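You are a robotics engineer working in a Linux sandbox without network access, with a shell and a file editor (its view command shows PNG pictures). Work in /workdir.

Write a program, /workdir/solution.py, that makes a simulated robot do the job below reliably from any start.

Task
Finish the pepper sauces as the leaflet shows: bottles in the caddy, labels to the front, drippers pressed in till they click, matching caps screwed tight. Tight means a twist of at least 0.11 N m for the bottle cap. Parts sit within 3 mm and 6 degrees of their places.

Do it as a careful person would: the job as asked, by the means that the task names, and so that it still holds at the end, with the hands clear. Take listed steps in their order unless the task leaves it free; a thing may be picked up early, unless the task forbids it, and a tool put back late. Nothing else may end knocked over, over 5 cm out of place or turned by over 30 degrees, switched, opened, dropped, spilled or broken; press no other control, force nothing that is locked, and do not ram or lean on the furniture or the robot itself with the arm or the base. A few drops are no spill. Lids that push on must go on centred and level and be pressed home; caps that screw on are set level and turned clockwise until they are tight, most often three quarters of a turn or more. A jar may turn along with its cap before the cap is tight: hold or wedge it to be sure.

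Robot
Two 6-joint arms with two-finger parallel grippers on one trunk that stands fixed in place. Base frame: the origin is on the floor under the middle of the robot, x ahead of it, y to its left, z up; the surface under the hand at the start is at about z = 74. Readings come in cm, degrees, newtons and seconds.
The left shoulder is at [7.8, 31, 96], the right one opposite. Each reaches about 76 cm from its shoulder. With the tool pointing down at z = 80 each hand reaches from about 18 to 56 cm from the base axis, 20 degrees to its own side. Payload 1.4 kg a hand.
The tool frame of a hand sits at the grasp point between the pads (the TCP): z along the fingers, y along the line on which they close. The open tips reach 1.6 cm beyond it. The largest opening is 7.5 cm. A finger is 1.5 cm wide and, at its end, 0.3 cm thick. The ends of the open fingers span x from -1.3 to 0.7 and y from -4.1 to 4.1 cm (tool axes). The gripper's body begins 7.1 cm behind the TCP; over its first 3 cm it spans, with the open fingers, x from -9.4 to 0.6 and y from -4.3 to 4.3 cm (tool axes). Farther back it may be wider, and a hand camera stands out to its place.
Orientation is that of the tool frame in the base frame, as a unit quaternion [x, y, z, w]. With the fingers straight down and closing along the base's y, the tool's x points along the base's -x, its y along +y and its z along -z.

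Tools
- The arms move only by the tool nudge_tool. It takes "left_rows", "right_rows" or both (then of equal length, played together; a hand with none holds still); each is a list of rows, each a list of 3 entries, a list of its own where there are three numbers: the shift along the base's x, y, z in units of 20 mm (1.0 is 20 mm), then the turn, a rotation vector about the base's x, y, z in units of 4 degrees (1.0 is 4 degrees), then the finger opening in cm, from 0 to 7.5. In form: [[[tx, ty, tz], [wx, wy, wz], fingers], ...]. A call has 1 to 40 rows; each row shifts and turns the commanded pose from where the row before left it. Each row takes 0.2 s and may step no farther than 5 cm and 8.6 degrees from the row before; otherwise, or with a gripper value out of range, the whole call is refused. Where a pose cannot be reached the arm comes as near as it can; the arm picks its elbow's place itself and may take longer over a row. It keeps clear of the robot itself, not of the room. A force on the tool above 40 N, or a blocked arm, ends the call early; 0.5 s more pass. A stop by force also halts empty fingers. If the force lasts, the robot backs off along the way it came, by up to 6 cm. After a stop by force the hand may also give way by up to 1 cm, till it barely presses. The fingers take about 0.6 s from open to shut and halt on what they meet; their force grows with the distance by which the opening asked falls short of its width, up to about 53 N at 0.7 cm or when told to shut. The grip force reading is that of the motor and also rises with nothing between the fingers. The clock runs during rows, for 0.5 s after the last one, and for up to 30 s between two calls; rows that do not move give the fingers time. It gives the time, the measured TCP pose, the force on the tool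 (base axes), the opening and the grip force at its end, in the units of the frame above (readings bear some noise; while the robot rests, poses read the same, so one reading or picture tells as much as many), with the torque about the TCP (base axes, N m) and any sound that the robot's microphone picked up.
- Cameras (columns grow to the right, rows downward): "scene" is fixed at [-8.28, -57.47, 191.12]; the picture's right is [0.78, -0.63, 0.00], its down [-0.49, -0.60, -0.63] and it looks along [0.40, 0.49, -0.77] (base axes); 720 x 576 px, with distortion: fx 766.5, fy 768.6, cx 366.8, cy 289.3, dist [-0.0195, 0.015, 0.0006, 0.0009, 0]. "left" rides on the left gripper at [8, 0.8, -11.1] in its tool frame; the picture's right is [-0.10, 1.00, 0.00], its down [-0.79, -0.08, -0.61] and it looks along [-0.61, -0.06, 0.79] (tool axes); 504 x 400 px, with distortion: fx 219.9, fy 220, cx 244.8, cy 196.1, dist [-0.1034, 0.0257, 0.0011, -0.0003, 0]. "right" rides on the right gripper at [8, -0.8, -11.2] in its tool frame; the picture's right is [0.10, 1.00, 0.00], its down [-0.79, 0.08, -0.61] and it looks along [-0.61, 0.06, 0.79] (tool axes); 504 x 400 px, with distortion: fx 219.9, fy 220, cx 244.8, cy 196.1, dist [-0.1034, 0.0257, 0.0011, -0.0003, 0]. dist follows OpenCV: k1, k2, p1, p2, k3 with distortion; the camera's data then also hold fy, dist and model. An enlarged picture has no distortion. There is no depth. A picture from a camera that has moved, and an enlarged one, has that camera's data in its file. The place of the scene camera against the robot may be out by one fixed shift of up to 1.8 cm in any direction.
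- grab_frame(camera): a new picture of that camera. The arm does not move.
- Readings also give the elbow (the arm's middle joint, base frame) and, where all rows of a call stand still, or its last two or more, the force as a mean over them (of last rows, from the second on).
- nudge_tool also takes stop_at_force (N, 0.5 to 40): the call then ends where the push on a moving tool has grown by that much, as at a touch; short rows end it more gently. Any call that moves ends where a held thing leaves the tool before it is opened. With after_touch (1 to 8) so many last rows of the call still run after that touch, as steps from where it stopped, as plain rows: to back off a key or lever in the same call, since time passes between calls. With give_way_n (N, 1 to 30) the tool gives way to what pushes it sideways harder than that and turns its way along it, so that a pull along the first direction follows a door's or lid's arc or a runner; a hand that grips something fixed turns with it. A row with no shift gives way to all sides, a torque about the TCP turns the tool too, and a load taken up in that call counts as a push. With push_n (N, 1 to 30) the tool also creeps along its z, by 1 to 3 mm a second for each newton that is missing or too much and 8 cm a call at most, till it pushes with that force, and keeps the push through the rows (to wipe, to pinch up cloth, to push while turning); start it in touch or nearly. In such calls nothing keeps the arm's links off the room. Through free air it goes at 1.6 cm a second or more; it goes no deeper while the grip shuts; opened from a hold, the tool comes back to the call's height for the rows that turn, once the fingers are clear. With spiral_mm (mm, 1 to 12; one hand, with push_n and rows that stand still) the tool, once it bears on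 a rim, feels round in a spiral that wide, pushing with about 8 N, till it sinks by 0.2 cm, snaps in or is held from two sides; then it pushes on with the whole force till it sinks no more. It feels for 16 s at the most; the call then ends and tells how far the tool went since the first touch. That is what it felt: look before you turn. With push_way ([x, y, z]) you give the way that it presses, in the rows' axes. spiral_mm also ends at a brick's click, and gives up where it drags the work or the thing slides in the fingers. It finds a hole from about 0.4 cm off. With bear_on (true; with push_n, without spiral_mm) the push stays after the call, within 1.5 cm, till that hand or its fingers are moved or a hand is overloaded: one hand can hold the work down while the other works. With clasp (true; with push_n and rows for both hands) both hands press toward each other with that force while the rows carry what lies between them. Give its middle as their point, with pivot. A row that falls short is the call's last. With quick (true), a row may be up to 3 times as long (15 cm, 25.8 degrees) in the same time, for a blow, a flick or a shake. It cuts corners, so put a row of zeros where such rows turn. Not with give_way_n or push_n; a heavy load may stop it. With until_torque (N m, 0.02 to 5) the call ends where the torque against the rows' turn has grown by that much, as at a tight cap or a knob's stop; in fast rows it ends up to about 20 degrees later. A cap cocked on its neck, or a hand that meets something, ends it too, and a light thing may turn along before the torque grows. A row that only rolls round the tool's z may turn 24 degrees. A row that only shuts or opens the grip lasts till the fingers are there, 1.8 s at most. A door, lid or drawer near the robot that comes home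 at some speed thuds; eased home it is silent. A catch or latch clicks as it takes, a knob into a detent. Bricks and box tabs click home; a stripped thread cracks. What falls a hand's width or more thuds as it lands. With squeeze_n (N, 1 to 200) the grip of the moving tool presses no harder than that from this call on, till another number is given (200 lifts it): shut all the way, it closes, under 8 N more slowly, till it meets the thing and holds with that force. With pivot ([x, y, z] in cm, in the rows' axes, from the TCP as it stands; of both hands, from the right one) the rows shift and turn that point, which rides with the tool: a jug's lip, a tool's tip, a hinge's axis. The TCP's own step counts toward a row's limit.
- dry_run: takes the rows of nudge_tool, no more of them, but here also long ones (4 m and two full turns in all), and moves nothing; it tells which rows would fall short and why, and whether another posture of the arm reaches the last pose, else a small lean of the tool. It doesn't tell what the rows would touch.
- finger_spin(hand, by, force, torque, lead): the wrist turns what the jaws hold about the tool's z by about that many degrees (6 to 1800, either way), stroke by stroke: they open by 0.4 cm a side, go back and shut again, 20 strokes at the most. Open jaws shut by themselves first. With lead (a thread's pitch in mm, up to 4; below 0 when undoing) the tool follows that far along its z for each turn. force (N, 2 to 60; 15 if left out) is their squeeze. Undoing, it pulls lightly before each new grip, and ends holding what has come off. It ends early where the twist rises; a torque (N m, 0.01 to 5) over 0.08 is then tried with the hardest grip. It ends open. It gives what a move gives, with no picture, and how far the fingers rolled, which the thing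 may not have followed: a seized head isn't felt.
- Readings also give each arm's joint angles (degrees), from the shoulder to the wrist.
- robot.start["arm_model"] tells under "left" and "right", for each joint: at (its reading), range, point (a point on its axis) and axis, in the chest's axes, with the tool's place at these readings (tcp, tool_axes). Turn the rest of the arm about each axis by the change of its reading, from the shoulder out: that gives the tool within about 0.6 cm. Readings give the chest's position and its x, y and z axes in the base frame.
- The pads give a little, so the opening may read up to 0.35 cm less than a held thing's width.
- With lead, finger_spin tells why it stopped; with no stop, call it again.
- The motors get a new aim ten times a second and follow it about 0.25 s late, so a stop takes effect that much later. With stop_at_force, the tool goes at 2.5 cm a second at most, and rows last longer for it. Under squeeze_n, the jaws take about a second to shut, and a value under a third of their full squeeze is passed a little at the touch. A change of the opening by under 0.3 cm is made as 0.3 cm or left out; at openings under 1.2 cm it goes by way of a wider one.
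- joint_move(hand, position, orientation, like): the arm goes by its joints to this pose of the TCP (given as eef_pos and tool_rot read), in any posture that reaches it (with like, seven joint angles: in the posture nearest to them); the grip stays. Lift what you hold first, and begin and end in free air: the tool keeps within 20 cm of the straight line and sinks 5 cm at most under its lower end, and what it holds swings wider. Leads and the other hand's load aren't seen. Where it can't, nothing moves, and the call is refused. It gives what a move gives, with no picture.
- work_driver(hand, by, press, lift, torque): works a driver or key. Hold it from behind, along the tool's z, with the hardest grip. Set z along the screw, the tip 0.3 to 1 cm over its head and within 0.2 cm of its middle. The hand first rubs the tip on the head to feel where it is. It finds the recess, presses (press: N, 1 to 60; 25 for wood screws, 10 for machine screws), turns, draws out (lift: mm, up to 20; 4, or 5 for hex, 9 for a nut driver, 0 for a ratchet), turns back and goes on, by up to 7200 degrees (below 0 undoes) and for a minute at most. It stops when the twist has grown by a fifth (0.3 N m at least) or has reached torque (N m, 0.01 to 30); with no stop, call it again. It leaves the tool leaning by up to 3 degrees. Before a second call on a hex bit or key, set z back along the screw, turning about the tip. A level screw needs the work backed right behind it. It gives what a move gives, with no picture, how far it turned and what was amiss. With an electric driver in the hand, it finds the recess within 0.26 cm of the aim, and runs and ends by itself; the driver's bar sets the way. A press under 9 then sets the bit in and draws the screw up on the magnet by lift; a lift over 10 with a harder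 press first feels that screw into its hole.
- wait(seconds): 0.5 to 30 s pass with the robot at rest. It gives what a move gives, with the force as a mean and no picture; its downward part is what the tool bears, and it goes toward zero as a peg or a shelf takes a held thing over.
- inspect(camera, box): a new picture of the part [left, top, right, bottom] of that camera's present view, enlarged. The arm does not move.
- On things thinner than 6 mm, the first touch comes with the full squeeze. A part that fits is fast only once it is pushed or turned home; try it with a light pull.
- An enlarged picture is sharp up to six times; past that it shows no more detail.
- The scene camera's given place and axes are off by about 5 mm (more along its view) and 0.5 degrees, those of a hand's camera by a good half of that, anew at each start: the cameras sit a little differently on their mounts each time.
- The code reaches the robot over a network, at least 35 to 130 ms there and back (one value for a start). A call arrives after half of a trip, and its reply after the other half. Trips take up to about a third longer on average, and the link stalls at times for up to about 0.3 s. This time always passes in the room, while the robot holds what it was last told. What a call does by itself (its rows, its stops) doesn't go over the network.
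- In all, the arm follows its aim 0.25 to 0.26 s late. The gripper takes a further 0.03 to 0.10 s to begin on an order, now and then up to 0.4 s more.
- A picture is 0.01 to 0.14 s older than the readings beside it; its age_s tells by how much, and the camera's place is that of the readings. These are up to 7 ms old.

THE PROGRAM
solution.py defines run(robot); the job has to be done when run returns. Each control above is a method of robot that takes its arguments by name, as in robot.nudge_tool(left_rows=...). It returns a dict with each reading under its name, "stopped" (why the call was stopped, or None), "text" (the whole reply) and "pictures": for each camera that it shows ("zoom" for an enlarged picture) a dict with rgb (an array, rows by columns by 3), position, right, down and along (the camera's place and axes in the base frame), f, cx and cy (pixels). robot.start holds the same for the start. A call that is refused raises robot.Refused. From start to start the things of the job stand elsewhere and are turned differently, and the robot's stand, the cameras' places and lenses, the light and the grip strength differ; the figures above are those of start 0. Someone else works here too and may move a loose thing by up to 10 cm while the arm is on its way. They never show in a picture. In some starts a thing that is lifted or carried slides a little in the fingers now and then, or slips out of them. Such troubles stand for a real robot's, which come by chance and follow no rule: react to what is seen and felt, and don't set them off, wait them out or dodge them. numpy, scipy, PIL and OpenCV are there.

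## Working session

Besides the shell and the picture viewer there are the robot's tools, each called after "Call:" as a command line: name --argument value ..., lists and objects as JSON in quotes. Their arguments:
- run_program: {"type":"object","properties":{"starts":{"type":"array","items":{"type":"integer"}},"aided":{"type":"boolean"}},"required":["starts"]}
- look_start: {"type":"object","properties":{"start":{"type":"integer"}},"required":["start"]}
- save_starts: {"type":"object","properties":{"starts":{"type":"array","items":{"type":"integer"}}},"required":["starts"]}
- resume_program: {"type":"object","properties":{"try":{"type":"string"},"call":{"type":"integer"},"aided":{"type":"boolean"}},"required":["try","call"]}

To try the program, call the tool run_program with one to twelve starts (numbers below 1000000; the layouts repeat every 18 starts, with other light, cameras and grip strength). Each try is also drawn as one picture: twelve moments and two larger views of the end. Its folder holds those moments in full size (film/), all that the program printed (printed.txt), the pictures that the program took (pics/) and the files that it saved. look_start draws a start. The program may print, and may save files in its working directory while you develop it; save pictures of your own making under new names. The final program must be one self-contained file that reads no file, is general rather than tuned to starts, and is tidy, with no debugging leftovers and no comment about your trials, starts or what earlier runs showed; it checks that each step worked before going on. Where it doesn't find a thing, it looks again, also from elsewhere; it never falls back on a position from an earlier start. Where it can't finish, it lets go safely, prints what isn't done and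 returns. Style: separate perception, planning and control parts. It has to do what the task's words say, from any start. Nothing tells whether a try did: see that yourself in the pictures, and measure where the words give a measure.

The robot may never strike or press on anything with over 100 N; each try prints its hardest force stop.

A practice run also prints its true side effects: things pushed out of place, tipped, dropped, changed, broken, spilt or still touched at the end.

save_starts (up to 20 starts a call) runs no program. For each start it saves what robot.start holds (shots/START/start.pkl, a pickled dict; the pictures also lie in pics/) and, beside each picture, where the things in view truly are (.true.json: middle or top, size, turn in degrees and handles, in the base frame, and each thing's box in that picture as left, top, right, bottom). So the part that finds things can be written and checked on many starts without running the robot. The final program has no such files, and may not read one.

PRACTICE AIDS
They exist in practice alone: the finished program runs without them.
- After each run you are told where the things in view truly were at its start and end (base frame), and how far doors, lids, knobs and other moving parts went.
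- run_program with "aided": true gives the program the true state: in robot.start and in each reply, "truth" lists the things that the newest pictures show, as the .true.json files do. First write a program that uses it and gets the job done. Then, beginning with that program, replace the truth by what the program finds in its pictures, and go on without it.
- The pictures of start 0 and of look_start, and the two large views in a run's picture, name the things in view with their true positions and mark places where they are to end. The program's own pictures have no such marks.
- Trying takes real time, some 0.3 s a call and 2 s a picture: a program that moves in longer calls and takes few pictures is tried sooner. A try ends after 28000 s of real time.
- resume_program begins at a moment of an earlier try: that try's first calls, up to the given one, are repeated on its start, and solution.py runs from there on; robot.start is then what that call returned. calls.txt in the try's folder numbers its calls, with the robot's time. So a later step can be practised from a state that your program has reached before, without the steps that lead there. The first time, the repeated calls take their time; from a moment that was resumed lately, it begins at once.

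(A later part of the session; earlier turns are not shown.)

View /tmp/m.png

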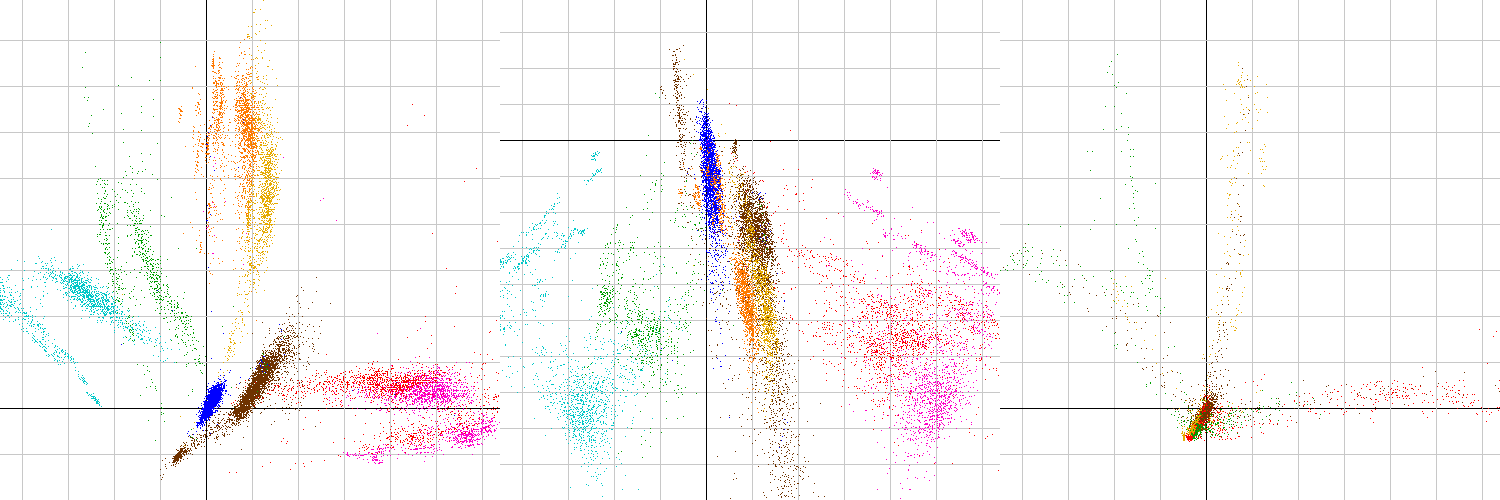

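```bash
cd /workdir/dev; wc -l src/*.py *.py; cat src/a_geometry.py
```

```text
   242 src/a_geometry.py
   269 src/b_perception.py
   102 src/b_scene.py
   157 src/c_planning.py
   222 src/d_control.py
    45 an10.py
    23 an2.py
    35 an3.py
    30 an4.py
    12 an5.py
    22 an6.py
    14 an7.py
    14 an8.py
    17 an9.py
    53 cal.py
    38 capon.py
    32 col.py
    19 dbg.py
    21 e1.py
    17 e10.py
    16 e11.py
    46 e12.py
    28 e13.py
    30 e14.py
    28 e15.py
    20 e16.py
    32 e17.py
    37 e2.py
    26 e3.py
    49 e4.py
    43 e5.py
    84 e6.py
    30 e7.py
    15 e8.py
    63 e9.py
    26 fing.py
   147 fit0.py
    11 g1.py
    11 g2.py
    22 geo.py
    39 kin.py
    29 lay.py
    35 mini.py
    11 mos.py
     8 off.py
    15 plat.py
    14 reach.py
    10 res.py
    10 t1.py
    33 xlib.py
  2352 total
"""Finish the pepper sauce set: bottles into the caddy, drippers pressed in, caps screwed tight.

Lengths are in cm and angles in degrees. A pose is a 4 x 4 matrix in the base frame.
The file has five parts: geometry, perception, planning, control and the job itself.
"""
import functools
import itertools

import cv2
import numpy as np
from numpy.linalg import inv, norm
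from scipy.ndimage import gaussian_filter1d
from scipy.spatial.transform import Rotation

# ======================================================================================
# Geometry: poses and the shapes of the parts and of the hand
# ======================================================================================

TABLE = 74.0
UP = np.array([0.0, 0.0, 1.0])
COLOURS = ("green", "yellow", "red")    # left to right, as on the leaflet and the caddy's strip
POCKET_PITCH, POCKET_FLOOR, CADDY_TOP = 7.5, 1.0, 4.0
BOTTLE_TOP, CAP_TOP, REST_TOP, REST_PITCH = 11.8, 3.5, 1.6, 5.0
PLUG, FLANGE, SPOUT = 0.8, 0.92, 1.71   # a dripper's frame lies on the underside of its flange
FINGERTIP = 1.6


def turn(vector):
    """The rotation matrix of a rotation vector. Like the helpers below, it also takes stacks."""
    vector = np.array(vector, float)
    return Rotation.from_rotvec(vector.reshape(-1, 3), degrees=True).as_matrix().reshape(*vector.shape, 3)


def turn_of(frame):
    matrix = frame[..., :3, :3]
    return Rotation.from_matrix(matrix.reshape(-1, 3, 3)).as_rotvec(degrees=True).reshape(matrix.shape[:-1])


def about_z(angle):
    return turn(np.multiply.outer(angle, UP))


def pose(position=(0, 0, 0), rotation=np.eye(3)):
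    result = np.zeros((*np.broadcast_shapes(np.shape(position)[:-1], rotation.shape[:-2]), 4, 4))
    result[..., :3, :3], result[..., :3, 3], result[..., 3, 3] = rotation, position, 1
    return result


def place_of(frame):
    return frame[..., :3, 3]


def upright(place, yaw=0.0, z=TABLE):
    return pose(np.asarray(place, float)[..., :2] @ np.eye(2, 3) + z * UP, about_z(yaw))


def apply(frame, points):
    offset = place_of(frame) if np.ndim(points) == 1 or frame.ndim == 2 else place_of(frame)[..., None, :]
    return np.asarray(points, float) @ frame[..., :3, :3].swapaxes(-1, -2) + offset


def shifted(frame, shift):
    return pose(shift) @ frame


def wrap(angle, period=360.0):
    return (angle + period / 2) % period - period / 2


def bearing(vector):
    return np.degrees(np.arctan2(vector[..., 1], vector[..., 0]))


def yaw_of(frame):
    return bearing(frame[..., :3, 0])


def tilt_of(frame):
    """How far a frame's z leans from the vertical, whether it points up or down."""
    return np.degrees(np.arccos(np.minimum(np.abs(frame[..., 2, 2]), 1)))


def apart(a, b):
    return norm(a[..., :2, 3] - b[..., :2, 3], axis=-1)


def grid(*axes):
    return np.stack(np.meshgrid(*axes, indexing="ij"), -1).reshape(-1, len(axes)).astype(float)


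def hand_pose(position, heading, tilt=0.0):
    """The fingers point down, then swing forward by `tilt`; the camera trails the heading."""
    return pose(position, about_z(heading) @ turn(np.multiply.outer(tilt, [0, -1, 0])) @ np.diag([-1.0, 1.0, -1.0]))


def heading_of(hand):
    return bearing(hand[..., :3, 1]) - 90.0


class Loft:
    """A solid through level sections, each a rounded rectangle.

    A section is (z, half length, half width, corner radius, mark[, x, y]). Its mark tells how its
    rim shows in a picture: 1 as a crease, 0 only in silhouette, -1 not dependably.
    """

    def __init__(self, sections, at=(0, 0), hole=False, glass=False):
        table = np.array([(*row, 0, 0)[:7] for row in sections], float)
        table[:, 5:] += at
        self.table, self.hole, self.glass, self.sharp = table, hole, glass, table[:, 3].max() == 0
        count = 1 if self.sharp else 9
        angles = np.concatenate([np.linspace(0, np.pi / 2, count) + k * np.pi / 2 for k in range(4)])
        signs = np.repeat([[1, 1], [-1, 1], [-1, -1], [1, -1]], count, 0)
        outward = np.c_[np.cos(angles), np.sin(angles)]
        self.rings = np.array([np.c_[signs * [a - r + 1e-4, b - r + 1e-4] + r * outward + [x, y],
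                                     np.full(len(angles), z)] for z, a, b, r, _, x, y in table])
        self.next = np.roll(self.rings, -1, 1)
        self.normals = np.cross(self.next[1:] - self.rings[:-1], self.rings[1:] - self.next[:-1])

    def depth(self, points):
        """How far points lie inside the solid; negative outside."""
        z, table = points[..., 2], self.table
        a, b, r, x, y = (np.interp(z, table[:, 0], table[:, k]) for k in (1, 2, 3, 5, 6))
        dx, dy = np.abs(points[..., 0] - x) - a + r, np.abs(points[..., 1] - y) - b + r
        side = r - np.hypot(np.maximum(dx, 0), np.maximum(dy, 0)) - np.minimum(np.maximum(dx, dy), 0)
        return np.minimum(side, np.minimum(z - table[0, 0], table[-1, 0] - z + self.hole))

    def cloud(self, spacing=1.5):
        """Points that fill a sharp loft, or lie round the rims of a round one."""
        if not self.sharp:
            return self.rings[:, ::4].reshape(-1, 3)
        table, points = self.table, []
        for z in np.linspace(table[0, 0], table[-1, 0], int(np.ptp(table[:, 0]) / spacing) + 2):
            a, b, x, y = (np.interp(z, table[:, 0], table[:, k]) for k in (1, 2, 5, 6))
            points.append(grid(*(np.linspace(m - h, m + h, int(2 * h / spacing) + 2) for m, h in ((x, a), (y, b))), [z]))
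        return np.vstack(points)

    def edges(self, eye):
        """Starts and ends of the silhouette and crease segments, seen from `eye`."""
        facing = np.einsum("ijk,ijk->ij", self.normals, eye - self.rings[:-1]) > 0
        row = np.ones((1, facing.shape[1]), bool)
        faces = np.vstack([row & (eye[2] < self.table[0, 0]), facing, row & (eye[2] > self.table[-1, 0])])
        mark = self.table[:, 4:5]
        rim = ((faces[:-1] != faces[1:]) & (mark >= 0)) | ((faces[:-1] | faces[1:]) & (mark > 0))
        before = np.roll(facing, 1, 1)
        side = (facing | before) if self.sharp else (facing != before)
        if self.hole:
            rim, side = row & (mark > 0), side & False
        return (np.vstack([self.rings[rim], self.rings[:-1][side]]),
                np.vstack([self.next[rim], self.rings[1:][side]]))


class Shape:
    """A union of lofts, less the lofts that are holes."""

    def __init__(self, *lofts):
        self.lofts = lofts
        self.solids = [loft for loft in lofts if not loft.hole]
        self.corners = np.vstack([loft.rings.reshape(-1, 3) for loft in self.solids])
        self.middle = (self.corners.min(0) + self.corners.max(0)) / 2
        self.radius = norm(self.corners - self.middle, axis=1).max()
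        self.cloud = np.vstack([loft.cloud() for loft in self.solids])

    def depth(self, points):
        depth = np.max([loft.depth(points) for loft in self.solids], 0)
        for loft in self.lofts:
            if loft.hole:
                depth = np.minimum(depth, -loft.depth(points))
        return depth

    def edges(self, eye):
        starts, ends = zip(*(loft.edges(eye) for loft in self.lofts))
        return np.vstack(starts), np.vstack(ends)


def circle(z, radius, mark=0):
    return z, radius, radius, radius, mark


def dripper_head(at=(0, 0), z=0.0):
    return (Loft([circle(z, 1.0), circle(z + FLANGE, 1.0, 1)], at),
            Loft([circle(z + FLANGE, 0.47, -1), circle(z + SPOUT, 0.31, 1)], at),
            Loft([circle(z + SPOUT - 0.2, 0.11), circle(z + SPOUT, 0.11, 1)], at, hole=True))


@functools.lru_cache(64)
def hand_shape(opening):
    """The two fingers and the gripper's body, in the tool frame."""
    profile = ((-7.5, -9.4, 2.2), (-5.2, -6.0, 2.2), (-3.0, -3.5, 1.3), (-1.3, -2.2, 0.6), (1.6, -0.35, 0.25))
    fingers = [Loft([(z, (0.58 - back) / 2, thick / 2, 0, 0, (0.58 + back) / 2, sign * (opening + thick) / 2)
                     for z, back, thick in profile]) for sign in (-1, 1)]
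    return Shape(*fingers, Loft([(-11.0, 5.0, 5.6, 0, 0, -4.4, 0), (-6.0, 4.1, 5.6, 0, 0, -3.5, 0)]))


CADDY = Shape(Loft([(0, 11.8, 4.0, 0, -1), (CADDY_TOP, 11.8, 4.0, 0, 1)]),
              *(Loft([(POCKET_FLOOR, 2.07, 2.07, 0, 0), (3.77, 2.07, 2.07, 0, 1), (CADDY_TOP, 2.25, 2.25, 0, 1)],
                     (k * POCKET_PITCH, 0), hole=True) for k in (-1, 0, 1)))
NECK = Shape(Loft([circle(9.0, 1.113, -1), circle(10.44, 1.113, -1)]),
             Loft([circle(10.44, 1.113, 1), circle(BOTTLE_TOP, 1.113, 1)], glass=True),
             Loft([circle(11.0, 0.635), circle(BOTTLE_TOP, 0.635, 1)], hole=True))
BOTTLE = Shape(Loft([(0, 1.97, 1.97, 0.5, 0), (7.8, 1.97, 1.97, 0.5, 0), (9.48, 0.79, 0.79, 0.17, -1)]), *NECK.lofts)
CAP = Shape(Loft([circle(0, 1.495), circle(3.33, 1.495, 1), circle(CAP_TOP, 1.35, 1)]))
DRIPPER = Shape(*dripper_head())
PLUGGED = Shape(*BOTTLE.solids, *dripper_head(z=BOTTLE_TOP))
REST = Shape(Loft([(0, 7.5, 2.0, 0, -1), (REST_TOP, 7.5, 2.0, 0, 1)]))


class Thing:
    """A part of the job. It rides on its carrier, which is another part or an arm, or lies loose."""

    def __init__(self, name, shape, colour, period=0):
        self.name, self.shape, self.colour = name, shape, colour
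        self.period = period        # the turn after which its shape looks the same; 0 if it is round
        self.carrier = self.local = None
        self.faces = np.zeros(360 // (period or 360))   # evidence for each side being the front

    @property
    def known(self):
        return self.local is not None and (not isinstance(self.carrier, Thing) or self.carrier.known)

    @property
    def pose(self):
        return self.local if self.carrier is None else self.carrier.pose @ self.local

    def put(self, frame, carrier=None):
        self.carrier, self.local = carrier, frame if carrier is None else inv(carrier.pose) @ frame

    def forget(self):
        self.carrier = self.local = None
        self.faces[:] = 0

    def rides_on(self, other):
        return self.carrier is other or (isinstance(self.carrier, Thing) and self.carrier.rides_on(other))

    @property
    def front(self):
        """The turn from its pose to the one that has its label or strip toward -y, or None while in doubt."""
        order = np.argsort(self.faces)
        best, second = self.faces[order[-1]], self.faces[order[-2]]
        if best - second > 0.3 and (best > 0.3 or second < -0.3):
            return pose(rotation=about_z(order[-1] * self.period))
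        return None
```

```bash
cd /workdir/dev; cat src/b_perception.py
```

```text
# ======================================================================================
# Perception: colour masks, coarse matching and edge fitting of the known shapes
# ======================================================================================

USUAL_WOOD = np.array([0.15, 0.26, 5.12])


def chroma(rgb):
    """Log red over green, log green over blue, and log brightness."""
    log = np.log(cv2.GaussianBlur(rgb, (0, 0), 0.8).astype(np.float32) + 8)
    return np.dstack([log[..., 0] - log[..., 1], log[..., 1] - log[..., 2], log.mean(2)])


def camera_pose(picture):
    axes = np.array([picture["right"], picture["down"], picture["along"]]).T
    return pose(picture["position"], Rotation.from_matrix(axes).as_matrix())


class View:
    """A picture without distortion and the pose of its camera. Colours count from the table's wood."""

    def __init__(self, picture, frame, wood=USUAL_WOOD):
        self.rgb, self.frame = np.ascontiguousarray(picture["rgb"]), frame
        self.f, self.centre = float(picture["f"]), np.array([picture["cx"], picture["cy"]], float)
        self.size = np.array(self.rgb.shape[1::-1])
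        self.blind = np.zeros(self.rgb.shape[:2], np.uint8)
        if "dist" in picture:
            lens = np.array([[self.f, 0, self.centre[0]], [0, self.f, self.centre[1]], [0, 0, 1]])
            raw = lens.copy()
            raw[1, 1] = picture.get("fy", self.f)
            self.rgb = cv2.undistort(self.rgb, raw, np.asarray(picture["dist"], float), None, lens)
        self.log = np.log(self.rgb.astype(np.float32) + 20)
        self.tint = chroma(self.rgb) - np.asarray(wood, np.float32)

    @property
    def eye(self):
        return self.frame[:3, 3]

    def project(self, points):
        local = (np.asarray(points) - self.eye) @ self.frame[:3, :3]
        return self.f * local[..., :2] / np.maximum(local[..., 2:], 0.5) + self.centre

    def ray(self, pixels):
        flat = (np.asarray(pixels, float) - self.centre) / self.f
        return np.concatenate([flat, np.ones(flat.shape[:-1] + (1,))], -1) @ self.frame[:3, :3].T

    def on_level(self, pixels, z):
        ray = self.ray(pixels)
        return self.eye + ray * (z - self.eye[2]) / np.minimum(ray[..., 2:], -1e-3)

    def lookup(self, image, points):
        """The image's values at points in space, and which of the points are in open view."""
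        pixels = np.rint(self.project(points)).astype(int)
        inside = ((pixels >= 3) & (pixels < self.size - 3)).all(-1)
        x, y = np.moveaxis(np.clip(pixels, 0, self.size - 1), -1, 0)
        return image[y, x], inside & (self.blind[y, x] == 0)

    def silhouette(self, shape, frame, glass=1):
        image = np.zeros(self.blind.shape, np.uint8)
        for loft in shape.solids:
            rings = np.clip(self.project(apply(frame, loft.rings)), -5000, 5000)
            for band in zip(rings[:-1], rings[1:]):
                hull = cv2.convexHull(np.rint(np.vstack(band)).astype(np.int32))
                cv2.fillConvexPoly(image, hull, glass if loft.glass else 1)
        return image

    def mask(self, colour):
        a, b, light = np.moveaxis(self.tint, 2, 0)
        if colour == "green":
            return (a < -0.19) & (b > -0.08) & (a < b - 0.3)
        if colour == "yellow":
            return (a > -0.15) & (a < 0.36) & (b > 0.28) & (b > 1.8 * a + 0.12)
        if colour == "red":
            return (a > 0.33) & (b < 0.9 * a - 0.27)
        if colour == "brown":
            return (a > 0.09) & (a < 0.55) & (b > 0.9 * a - 0.27) & (b < 1.2 * a + 0.07)
        if colour == "white":
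            return (a < -0.03) & (a > -0.25) & (b < -0.07) & (light > -0.75)
        if colour == "wood":
            return (np.abs(a - 0.01) < 0.08) & (b > -0.1) & (b < 0.2) & (light > -0.9)
        return (light < -0.7) & (a < 0.1) & (b < 0.1)       # the robot's black


def wood_colour(view):
    """The table's colour for this camera, from the stretch of it in front of the robot."""
    tint, seen = view.lookup(view.tint, grid(range(30, 60), range(-40, 40), [TABLE]))
    wood = tint[seen & (np.abs(tint[:, 0]) < 0.15) & (np.abs(tint[:, 1] - 0.03) < 0.16) & (tint[:, 2] > -0.8)]
    return USUAL_WOOD + (np.median(wood, 0) if len(wood) > 40 else 0)


def visible_edges(view, shape, frame, others, spacing=4.0):
    """Points along the shape's edges that nothing hides, with the edges' directions."""
    eye = apply(inv(frame), view.eye)
    starts, ends = shape.edges(eye)
    lengths = norm(view.project(apply(frame, ends)) - view.project(apply(frame, starts)), axis=1).clip(1e-6, 2000)
    run = np.r_[0, np.cumsum(lengths)]
    at = np.arange(spacing / 2, run[-1], spacing)
    index = np.searchsorted(run, at) - 1
    along = (ends - starts)[index]
    points = starts[index] + along * ((at - run[index]) / lengths[index])[:, None]
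    shown = view.lookup(view.blind, apply(frame, points))[1]
    points, along = points[shown], along[shown]
    toward = (eye - points) / norm(eye - points, axis=1, keepdims=True)
    sight = points[:, None] + toward[:, None] * np.r_[0, np.geomspace(0.1, 14, 30)][:, None]
    hidden = (shape.depth(sight) > 0.03).any(1)
    for other, other_frame in others:
        hidden |= (other.depth(apply(inv(other_frame) @ frame, sight)) > 0.03).any(1)
    return points[~hidden], along[~hidden] / norm(along[~hidden], axis=1, keepdims=True)


def edge_pixels(view, frame, points, along):
    """Where edge points lie in the picture, and the directions across their edges."""
    pixels = view.project(apply(frame, points))
    tangents = view.project(apply(frame, points + 0.01 * along)) - pixels
    return pixels, tangents[:, ::-1] * [1, -1] / (norm(tangents, axis=1, keepdims=True) + 1e-12)


def edge_strength(slope):
    """A change of colour counts for more than one of brightness, which a shadow also makes."""
    grey = slope.mean(-1, keepdims=True)
    return np.sqrt(grey[..., 0] ** 2 + 3 * ((slope - grey) ** 2).sum(-1))


def profiles(image, pixels, normals, steps):
    """The image across each of the points, averaged a little way along the edge."""
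    tangents = normals[:, ::-1] * [1, -1]
    taps = (pixels[:, None, None] + normals[:, None, None] * steps[:, None, None]
            + tangents[:, None, None] * np.arange(-2.0, 3.0)[:, None]).astype(np.float32).reshape(len(pixels), -1, 2)
    values = cv2.remap(np.float32(image), taps[..., 0], taps[..., 1], cv2.INTER_LINEAR, borderMode=cv2.BORDER_REPLICATE)
    return values.reshape(len(pixels), len(steps), 5, -1).mean(2)


def edge_peaks(view, pixels, normals, reach, mask=None, expected=None):
    """Offsets and strengths of the edges across each point: those of the picture, or those of a
    mask that run the same way round as the expected one's."""
    steps = np.arange(-reach - 3, reach + 4.0)
    slope = gaussian_filter1d(profiles(view.log if mask is None else mask, pixels, normals, steps),
                              1.0, 1, order=1, mode="nearest")
    if mask is None:
        strength = edge_strength(slope)
    else:
        sense = np.rint(np.diff(profiles(expected, pixels, normals, np.array([-2.5, 2.5]))[..., 0]))
        strength = 0.25 * np.maximum(slope[..., 0] * sense, 0)
    before, here, after = strength[:, 2:-4], strength[:, 3:-3], strength[:, 4:-2]
    offsets = steps[3:-3] + 0.5 * (before - after) / np.minimum(before - 2 * here + after, -1e-6)
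    return offsets, np.where((here > before) & (here >= after) & (here > 0.012), here, 0)


class Fit:
    """A fitted pose, with the share and the number of the edge points that the picture bears out."""

    def __init__(self, frame, share=0.0, count=0, spread=None):
        self.frame, self.share, self.count, self.score = frame, share, count, 0.0
        self.spread = np.full(6, 9.0) if spread is None else spread


def fit_edges(view, shape, guess, slack, reaches=(5, 3, 3), others=(), mask=None, rough=()):
    """Move the shape till its edges lie on the picture's. `slack` is the doubt in the guess: three
    shifts and three turns, in the shape's own axes. The `rough` reaches first seek a mask's outline."""
    axes = np.kron(np.eye(2), guess[:3, :3])
    prior = axes @ np.diag(np.r_[slack[:3], np.radians(slack[3:])] ** -2.0) @ axes.T
    frame = guess
    for stage, reach in enumerate((*rough, *reaches)):
        points, along = visible_edges(view, shape, frame, others)
        if len(points) < 10:
            return Fit(frame)
        pixels, normals = edge_pixels(view, frame, points, along)
        outline = (mask, view.silhouette(shape, frame, glass=0)) if stage < len(rough) else ()
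        offsets, strengths = edge_peaks(view, pixels, normals, reach, *outline)
        for width in np.geomspace(0.6 * reach, max(0.25 * reach, 0.7), 4):
            world, middle = apply(frame, points), apply(frame, shape.middle)
            gaps = offsets - ((view.project(world) - pixels) * normals).sum(1, keepdims=True)
            votes = np.sqrt(np.minimum(strengths / 0.08, 1)) * np.exp(-0.5 * (gaps / width) ** 2)
            best = np.arange(len(points)), votes.argmax(1)
            gap, vote = gaps[best], votes[best]
            local = (world - view.eye) @ view.frame[:3, :3]
            pull = np.c_[normals, -(normals * local[:, :2]).sum(1) / local[:, 2]] * view.f / local[:, 2:]
            pull = pull @ view.frame[:3, :3].T
            jacobian = np.c_[pull, np.cross(world - middle, pull)]
            weighted = jacobian.T * vote / (2 * width) ** 2
            back = np.r_[apply(guess, shape.middle) - middle, np.radians(turn_of(guess @ inv(frame)))]
            normal = weighted @ jacobian + prior
            step = np.linalg.solve(normal, weighted @ gap + prior @ back)
            rotation = turn(np.degrees(step[3:])) @ frame[:3, :3]
            frame = pose(middle + step[:3] - rotation @ shape.middle, rotation)
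    good = (vote > 0.1) & (np.abs(gap) < 1.3)
    spread = np.sqrt(np.diag(inv(normal)))
    return Fit(frame, good.mean(), good.sum(), np.r_[spread[:3], np.degrees(spread[3:])])


def match_edges(view, shape, guess, radius, depth, others=()):
    """Try every place within `radius` across the view and `depth` along it, and give the one at
    which the shape's edges meet the most edges of the picture."""
    points, along = visible_edges(view, shape, guess, others)
    if len(points) < 10:
        return guess
    middle = apply(guess, points.mean(0))
    distance = (middle - view.eye) @ view.frame[:3, 2]
    scale = min(1.0, 32 * distance / view.f)
    image = cv2.GaussianBlur(cv2.resize(view.log, None, fx=scale, fy=scale, interpolation=cv2.INTER_AREA), (0, 0), 0.9)
    down, right = np.gradient(image, axis=(0, 1))
    pad, maps = int(radius * view.f / distance * scale) + 1, []
    for angle in np.arange(8) * np.pi / 8:
        strength = np.sqrt(np.minimum(edge_strength(right * np.cos(angle) + down * np.sin(angle)) / 0.06, 1))
        maps.append(np.pad(np.float32(strength - cv2.GaussianBlur(strength, (0, 0), 3.0)), pad + 20))
    pixels, normals = edge_pixels(view, guess, points, along)
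    bins = np.rint(np.arctan2(normals[:, 1], normals[:, 0]) * 8 / np.pi).astype(int) % 8
    centre, best = view.project(middle), (-np.inf,)
    offsets = np.arange(-pad, pad + 1.0)
    penalty = 0.02 * len(points) * np.add.outer(offsets ** 2, offsets ** 2) / pad ** 2
    for closer in np.linspace(-depth, depth, 2 * int(np.ceil(depth / 0.25)) + 1):
        grown = centre + (pixels - centre) * distance / (distance - closer)
        corners = np.clip(np.rint((grown + 0.5) * scale - 0.5).astype(int) + 20, 0, np.array(image.shape[1::-1]) + 39)
        score = sum(maps[k][y:y + 2 * pad + 1, x:x + 2 * pad + 1] for k, (x, y) in zip(bins, corners)) - penalty
        y, x = np.unravel_index(score.argmax(), score.shape)
        best = max(best, (score[y, x], closer, x - pad, y - pad))
    _, closer, *moved = best
    return shifted(guess, view.eye + view.ray(centre + np.array(moved) / scale) * (distance - closer) - middle)


def match_mask(view, shape, guess, mask, radius, others=()):
    """Slide the shape over its level, by up to `radius`, to where its silhouette best covers the
    mask and its surroundings do not. Gives the pose and a score from -1 to 1."""
    middle = apply(guess, shape.middle)
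    per_cm = view.f / max(norm(middle - view.eye), 1.0)
    evidence = np.where(view.blind > 0, 0, 2.0 * mask - 1).astype(np.float32)
    inside = view.silhouette(shape, guess, glass=0)
    for other, other_frame in others:
        if norm(apply(other_frame, other.middle) - view.eye) < norm(middle - view.eye):
            evidence[view.silhouette(other, other_frame) > 0] = 0
    scale = min(1.0, 7.0 / per_cm * max(1.0, 3.0 / shape.radius))
    evidence, inside = (cv2.resize(image.astype(np.float32), None, fx=scale, fy=scale, interpolation=cv2.INTER_AREA)
                        for image in (evidence, inside))
    if inside.sum() < 6:
        return guess, -1.0
    band = 2 * max(2, int(0.25 * np.sqrt(inside.sum()) ** 0.85)) + 1
    around = cv2.dilate(inside, np.ones((band, band))) - inside
    kernel = 0.6 * inside / inside.sum() - 0.4 * around / max(around.sum(), 1)
    x, y, w, h = cv2.boundingRect((kernel != 0).astype(np.uint8))
    pad = int(radius * per_cm * scale) + 1
    window = cv2.copyMakeBorder(evidence, pad, pad, pad, pad, cv2.BORDER_CONSTANT)[y:y + h + 2 * pad, x:x + w + 2 * pad]
    _, score, _, where = cv2.minMaxLoc(cv2.matchTemplate(window, kernel[y:y + h, x:x + w], cv2.TM_CCORR))
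    moved = view.on_level(view.project(middle) + (np.array(where) - pad) / scale, middle[2])
    return shifted(guess, moved - middle), score


def fingertip_rays(view, tips):
    """The directions in which the two open fingertips are seen, or None against a dark background."""
    rays = []
    for tip in view.project(tips):
        half = int(view.f * 0.06)
        left, top = np.rint(tip - half).astype(int)
        light = view.tint[max(top, 0):top + 2 * half, max(left, 0):left + 2 * half, 2]
        if light.shape != (2 * half, 2 * half):
            return None
        dark, bright = np.percentile(light[-half // 2:], 8), np.median(light[:half])
        level = np.log((np.exp(dark) + np.exp(bright)) / 2)
        _, labels, stats, _ = cv2.connectedComponentsWithStats((light < min(level, dark + 0.6)).astype(np.uint8))
        finger = np.bincount(labels[-1], minlength=2)[1:].argmax() + 1
        if bright - dark < 0.7 or finger >= len(stats) or stats[finger, cv2.CC_STAT_TOP] < 3:
            return None
        rows, columns = np.nonzero(labels == finger)
        apex = rows <= rows.min() + view.f * 0.004
        if np.ptp(columns[apex]) > view.f * 0.025:
            return None
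        rays.append(view.ray([left + columns[apex].mean(), top + rows.min() - 0.5]))
    return rays
```

```bash
cd /workdir/dev; cat src/b_scene.py; cat src/c_planning.py
```

```text
def seeds(view, thing):
    """Places on the table at which the picture shows a large enough patch of the thing's colour."""
    mask = cv2.morphologyEx(np.uint8(view.mask(thing.colour) & (view.blind == 0)), cv2.MORPH_OPEN, np.ones((2, 2)))
    _, _, stats, middles = cv2.connectedComponentsWithStats(cv2.morphologyEx(mask, cv2.MORPH_CLOSE, np.ones((5, 5))))
    found = []
    for area, middle in zip(stats[1:, cv2.CC_STAT_AREA], middles[1:]):
        frame = upright(view.on_level(middle, TABLE + thing.shape.middle[2]))
        if area > 15 and 15 < frame[0, 3] < 80 and abs(frame[1, 3]) < 65:
            share = area / max(view.silhouette(thing.shape, frame, glass=0).sum(), 1)
            if 0.15 < share < 4:
                found.append((abs(np.log(share / 0.8)), frame))
    return [frame for _, frame in sorted(found, key=lambda seed: seed[0])[:4]]


def share_of(view, mask, points, others=()):
    """The share of the points that lie on the mask, of those in plain sight, and the share in plain sight."""
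    values, seen = view.lookup(mask, points)
    toward = (view.eye - points) / norm(view.eye - points, axis=1, keepdims=True)
    sight = points[:, None] + toward[:, None] * np.linspace(0.3, 18, 36)[:, None]
    for shape, frame in others:
        seen &= ~(shape.depth(apply(inv(frame), sight)) > -0.1).any(1)
    return values[seen].sum() / max(seen.sum(), 1), seen.mean()


def coverage(view, shape, frame, colour, others):
    """How well a colour, or the white of a label or dripper, fills the outline and keeps within it; at most 1."""
    inside, mask = view.silhouette(shape, frame, glass=0), view.mask(colour)
    hidden, distance = view.blind > 0, norm(apply(frame, shape.middle) - view.eye)
    band = np.ones((2 * int(0.8 * view.f / distance) + 1,) * 2)
    around = (cv2.dilate(inside, band) > inside) & ~hidden
    for other, other_frame in others:
        outline = view.silhouette(other, other_frame) > 0
        around &= ~outline
        if norm(apply(other_frame, other.middle) - view.eye) < distance:
            hidden |= outline
    shown = (inside > 0) & ~hidden
    if shown.sum() < 0.3 * inside.sum() + 20 or mask[shown].mean() < 0.25:
        return 0.0
    return mask[shown & ~view.mask("white")].mean() - mask[around].sum() / (around.sum() + 1)


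class Scene:
    """Where the parts are, as last seen."""

    def __init__(self):
        self.caddy, self.rest = Thing("caddy", CADDY, "brown", 180), Thing("dripper rest", REST, "brown", 180)
        self.bottles = {colour: Thing(colour + " bottle", BOTTLE, colour, 90) for colour in COLOURS}
        self.caps = {colour: Thing(colour + " cap", CAP, colour) for colour in COLOURS}
        self.drippers = [Thing("dripper", DRIPPER, "white") for _ in COLOURS]
        self.things = [self.caddy, self.rest, *self.bottles.values(), *self.caps.values(), *self.drippers]
        self.cells = grid(range(12, 70), range(-65, 66), [TABLE])
        self.wood = np.zeros(len(self.cells), bool)

    def loose(self):
        return [thing for thing in self.things if thing.known and thing.carrier is None]

    def around(self, thing, frame):
        """The shapes and poses of what may hide a thing that stands at `frame`."""
        nearby = [(other.shape, frame @ inv(thing.pose) @ other.pose if other.rides_on(thing) else other.pose)
                  for other in self.things if other is not thing and other.known]
        return [(shape, at) for shape, at in nearby if apart(at, frame) < shape.radius + thing.shape.radius + 14]

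    def examine(self, view, thing, guess, radius, yaws=(0,)):
        """The best fit of an upright thing near a guess. Its `score` tells how well its colour fills its outline."""
        mask, fits = view.mask(thing.colour), []
        trials = [match_mask(view, thing.shape, guess @ pose(rotation=about_z(yaw)), mask, radius, self.around(thing, guess))
                  for yaw in yaws]
        for frame, score in sorted(trials, key=lambda trial: -trial[1])[:3]:
            if score > 0.1:
                slack = np.array([1, 1, 1, 3, 3, 6 if thing.period else 0.1])
                fits.append(fit_edges(view, thing.shape, frame, slack, others=self.around(thing, frame), mask=mask, rough=(16, 8)))
                fits[-1].score = coverage(view, thing.shape, fits[-1].frame, thing.colour, self.around(thing, frame))
        return max(fits, key=lambda fit: fit.share + fit.score, default=Fit(guess))

    def stands_free(self, view, thing, frame):
        """Whether the table shows round the foot of a thing, as it does not round a drawing of one."""
        ring = thing.shape.lofts[0].rings[0]
        ring = np.linspace(ring, np.roll(ring, 1, 0), 4).reshape(-1, 3)
        ring = apply(frame, ring * (1 + 1.2 / np.abs(ring).max(0).clip(0.1)))
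        wood, seen = share_of(view, view.mask("wood"), ring, [(thing.shape, frame), *self.around(thing, frame)])
        return wood if seen > 0.1 else 0.0

    def read_faces(self, view, thing):
        """Add what a picture shows of a bottle's label or of the caddy's strip."""
        patch = grid(np.linspace(-10, 10, 30), [-4], [1.8, 2.5, 3.2]) if thing is self.caddy else grid(
            np.linspace(-1.1, 1.1, 7), [-2], np.linspace(4.3, 7.2, 9))
        for side in range(len(thing.faces)):
            frame = thing.pose @ pose(rotation=about_z(side * thing.period))
            points, others = apply(frame, patch), self.around(thing, thing.pose)
            toward = view.eye - points.mean(0)
            facing = -frame[:3, 1] @ toward / norm(toward)
            if facing > 0.15:
                white, seen = share_of(view, view.mask("white"), points, others)
                plain = share_of(view, view.mask(thing.colour), points, others)[0]
                if DEBUG: DEBUG.append(('face', thing.name, side, facing, white, plain, seen, yaw_of(frame)))
                thing.faces[side] += (2 * white - plain) * min(1.0, facing / 0.3) * (seen > 0.4) * seen

    def note_table(self, view):
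        wood, seen = view.lookup(cv2.erode(np.uint8(view.mask("wood")), np.ones((3, 3))), self.cells)
        self.wood |= seen & (wood > 0)


# ======================================================================================
# Planning: what the arms can reach, and ways that keep clear of things
# ======================================================================================

JOINTS = [0, 1, 3, 4, 5, 6]     # the arm model lists a seventh joint, which is fixed


class Kinematics:
    """One arm's joints, built from the robot's own model."""

    def __init__(self, model, chest):
        self.rest = np.array(model["at"])[JOINTS]
        self.low, self.high = np.array(model["range"])[JOINTS].T
        self.points = apply(chest, np.array(model["point"])[JOINTS])
        axes = np.array(model["axis"])[JOINTS] @ chest[:3, :3].T
        self.axes = axes / norm(axes, axis=1, keepdims=True)
        self.tool = chest @ pose(model["tcp"], Rotation.from_matrix(np.array(model["tool_axes"]).T).as_matrix())
        self.shoulder = self.points[0]

    def forward(self, joints):
        """The tool's pose, its shift and turn per degree of each joint, and the joints' places."""
        spins = turn(self.axes * (joints - self.rest)[..., None])
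        links = pose(self.points - (spins @ self.points[..., None])[..., 0], spins)
        for k in range(1, 6):
            links[..., k, :, :] = links[..., k - 1, :, :] @ links[..., k, :, :]
        axes, points = ((links[..., :3, :3] @ own[..., None])[..., 0] for own in (self.axes, self.points))
        points, tool = points + place_of(links), links[..., -1, :, :] @ self.tool
        shifts = np.radians(np.cross(axes, place_of(tool)[..., None, :] - points))
        return tool, np.concatenate([shifts, axes], -1).swapaxes(-1, -2), points

    def radial(self, point):
        return bearing(point - self.shoulder)

    def distance(self, point):
        return norm((point - self.shoulder)[..., :2], axis=-1)

    def twist(self, tool):
        """The hand's heading, counted from the way out from the shoulder."""
        return wrap(heading_of(tool) - self.radial(place_of(tool)))

    def inverse(self, target, joints=None):
        """Joints for poses; they are not numbers where a pose is out of reach."""
        if joints is None:
            joints = np.tile(self.rest, (*target.shape[:-2], 1))
            joints[..., 0] += self.axes[0, 2] * (self.radial(place_of(target)) - self.radial(place_of(self.tool)))
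            joints[..., 5] += self.axes[5, 2] * (self.twist(target) - self.twist(self.tool))
        scale = np.array([1, 1, 1, 0.35, 0.35, 0.35])
        for _ in range(20):
            tool, jacobian, _ = self.forward(joints)
            error = scale * np.concatenate([place_of(target - tool), turn_of(target @ inv(tool))], -1)
            found = norm(error, axis=-1, keepdims=True) < 0.003
            if found.all():
                break
            back = jacobian.swapaxes(-1, -2) * scale
            step = np.linalg.solve(back @ back.swapaxes(-1, -2) + 1e-4 * np.eye(6), back @ error[..., None])[..., 0]
            joints = np.clip(joints + step * 25 / np.maximum(np.abs(step).max(-1, keepdims=True), 25), self.low, self.high)
        return np.where(found, joints, np.nan)

    def margin(self, joints):
        """Degrees left to the nearest joint limit; a nearly straight elbow counts as one."""
        room = np.minimum(joints - self.low - [0, 0, 12, 0, 0, 0], self.high - joints).min(-1)
        return np.nan_to_num(room, nan=-90.0)

    def straight(self, start, target, step=2.5):
        """Poses along a straight way with gentle ends. The heading turns the way round that the wrist allows."""
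        swing = self.twist(target) - self.twist(start) + wrap(self.radial(place_of(target)) - self.radial(place_of(start)))
        shift, lean = place_of(target - start), turn_of(about_z(-swing) @ target[:3, :3] @ start[:3, :3].T)
        count = int(1.4 * max(norm(shift) / step, np.hypot(swing, norm(lean)) / 7.0)) + 1
        share = np.arange(1, count + 1) / count
        share -= 0.4 * np.sin(2 * np.pi * share) / (2 * np.pi)
        return pose(place_of(start) + np.outer(share, shift),
                    about_z(swing * share) @ turn(np.outer(share, lean)) @ start[:3, :3])


def box(low, high, frame=np.eye(4)):
    return inv(frame @ pose(np.add(low, high) / 2)), np.subtract(high, low) / 2


class Space:
    """The room that an arm has: between the parts, the robot, the other arm and the unsurveyed surroundings."""

    def __init__(self, scene, arms):
        self.scene, self.arms = scene, arms
        self.fixed = [box((-99, -199, 0), (199, 199, TABLE)), box((-99, -47, 0), (15, 47, 85))]
        self.fixed += [box(arm.kinematics.shoulder + [-6, -6, -20], arm.kinematics.shoulder + [6, 6, 9]) for arm in arms]
        self.bounds = []

    def fence(self):
        """Keep the arms to the stretch of table that the parts take up: beyond it stand the leaflets and other things."""
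        scene, self.bounds = self.scene, []
        places = np.array([place_of(thing.pose) for thing in scene.loose()]).reshape(-1, 3)
        behind = apply(scene.caddy.pose, CADDY.corners)[:, 0].max() + 3
        for side, gap, lean in ((1, 7.0, 20.0), (-1, 4.3, 8.0)):
            own = places[side * places[:, 1] > 0]
            foot = pose((max(own[:, 0].max(initial=0) + gap, behind), 0, TABLE), turn([0, lean, 0]))
            self.bounds.append(box((0, -99 if side < 0 else 0, 0), (40, 99 if side > 0 else 15, 27), foot))
            edge = side * max(np.abs(own[:, 1]).max(initial=0) + 14, 44)
            self.bounds.append(box((15, min(edge, 2 * edge), 0), (99, max(edge, 2 * edge), 110)))

    def clearance(self, arm, joints, opening, load=None, ignore=()):
        """The least gap to anything, for each of some postures. `load` is a thing and its pose in the hand."""
        ignore = [*ignore, *([] if load is None else [load[0]])]
        boxes = self.fixed + self.bounds
        for thing in self.scene.things:
            if thing.known and not any(thing is other or (load and thing.rides_on(load[0])) for other in ignore):
                boxes += [box(loft.rings.min((0, 1)), loft.rings.max((0, 1)), thing.pose) for loft in thing.shape.solids]
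        tools, balls = arm.balls(joints)
        hand = apply(tools, hand_shape(round(opening, 1)).cloud)
        cloud = hand if load is None else np.concatenate([hand, apply(tools @ load[1], load[0].shape.cloud)], 1)
        points = np.concatenate([balls[..., :3], cloud], 1).astype(np.float32)
        radii = np.r_[balls[0, :, 3], np.zeros(cloud.shape[1])]
        gaps = np.full(len(joints), 5.0)
        for index, (frame, half) in enumerate(boxes):
            used = slice(None) if index else slice(balls.shape[1] + hand.shape[1])      # a load may stand on the table
            out = np.abs(apply(frame, points[:, used])) - half
            gaps = np.minimum(gaps, (norm(np.maximum(out, 0), axis=-1) + np.minimum(out.max(-1), 0) - radii[used]).min(1))
        for other in self.arms:
            if other is not arm:
                theirs = other.balls(other.joints)[1]
                between = norm(balls[:, :, None, :3] - theirs[:, :3], axis=-1) - balls[:, :, None, 3] - theirs[:, 3]
                gaps = np.minimum(gaps, between.min((1, 2)))
        return gaps

    def cost(self, arm, tools, opening, load=None, ignore=()):
        """How awkward each of some hand poses is; infinite where it is out of reach or blocked."""
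        flat = tools.reshape(-1, 4, 4)
        joints, cost = arm.solve(flat), np.full(len(flat), np.inf)
        margin = arm.kinematics.margin(joints)
        good = margin > 3
        if good.any():
            gaps = self.clearance(arm, joints[good], opening, load, ignore)
            cost[good] = np.where(gaps > 0.25, np.maximum(2.0 - gaps, 0) ** 2 + np.maximum(1 - margin[good] / 15, 0) * 3, np.inf)
        return cost.reshape(tools.shape[:-2])

    def way(self, arm, target):
        """Joints along a clear way to a pose, going up and in toward the shoulder as far as need be; or None."""
        kinematics, start, load = arm.kinematics, arm.pose, arm.load and (arm.load, arm.load.local)
        ends, best = np.array([start, target]), (0.2, None)
        opening = max(arm.width, arm.opening)
        if np.isnan(arm.solve(target)).any():
            return None
        wanted = min(2.5, self.clearance(arm, np.array([arm.joints, arm.solve(target)]), opening, load).min() - 0.15)
        inward = (kinematics.shoulder - place_of(ends)) * [1, 1, 0] / kinematics.distance(place_of(ends))[:, None]
        for rise, pull in [(None, 0), *sorted(grid([0, 4, 8, 12, 17], [0, 4, 9, 15]).tolist(), key=sum)]:
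            stops = [start, target]
            if rise is not None:
                room = np.clip(kinematics.distance(place_of(ends)) - 30, 0, pull)[:, None]
                stops[1:1] = shifted(ends, inward * room + np.outer(ends[:, 2, 3].max() + rise - ends[:, 2, 3], UP))
            path = arm.solve(np.concatenate([kinematics.straight(a, b) for a, b in zip(stops, stops[1:])]))
            if not np.isnan(path).any():
                gap = self.clearance(arm, path, opening, load).min()
                if gap >= wanted:
                    return path
                best = max(best, (gap, path), key=lambda choice: choice[0])
        return best[1]
```

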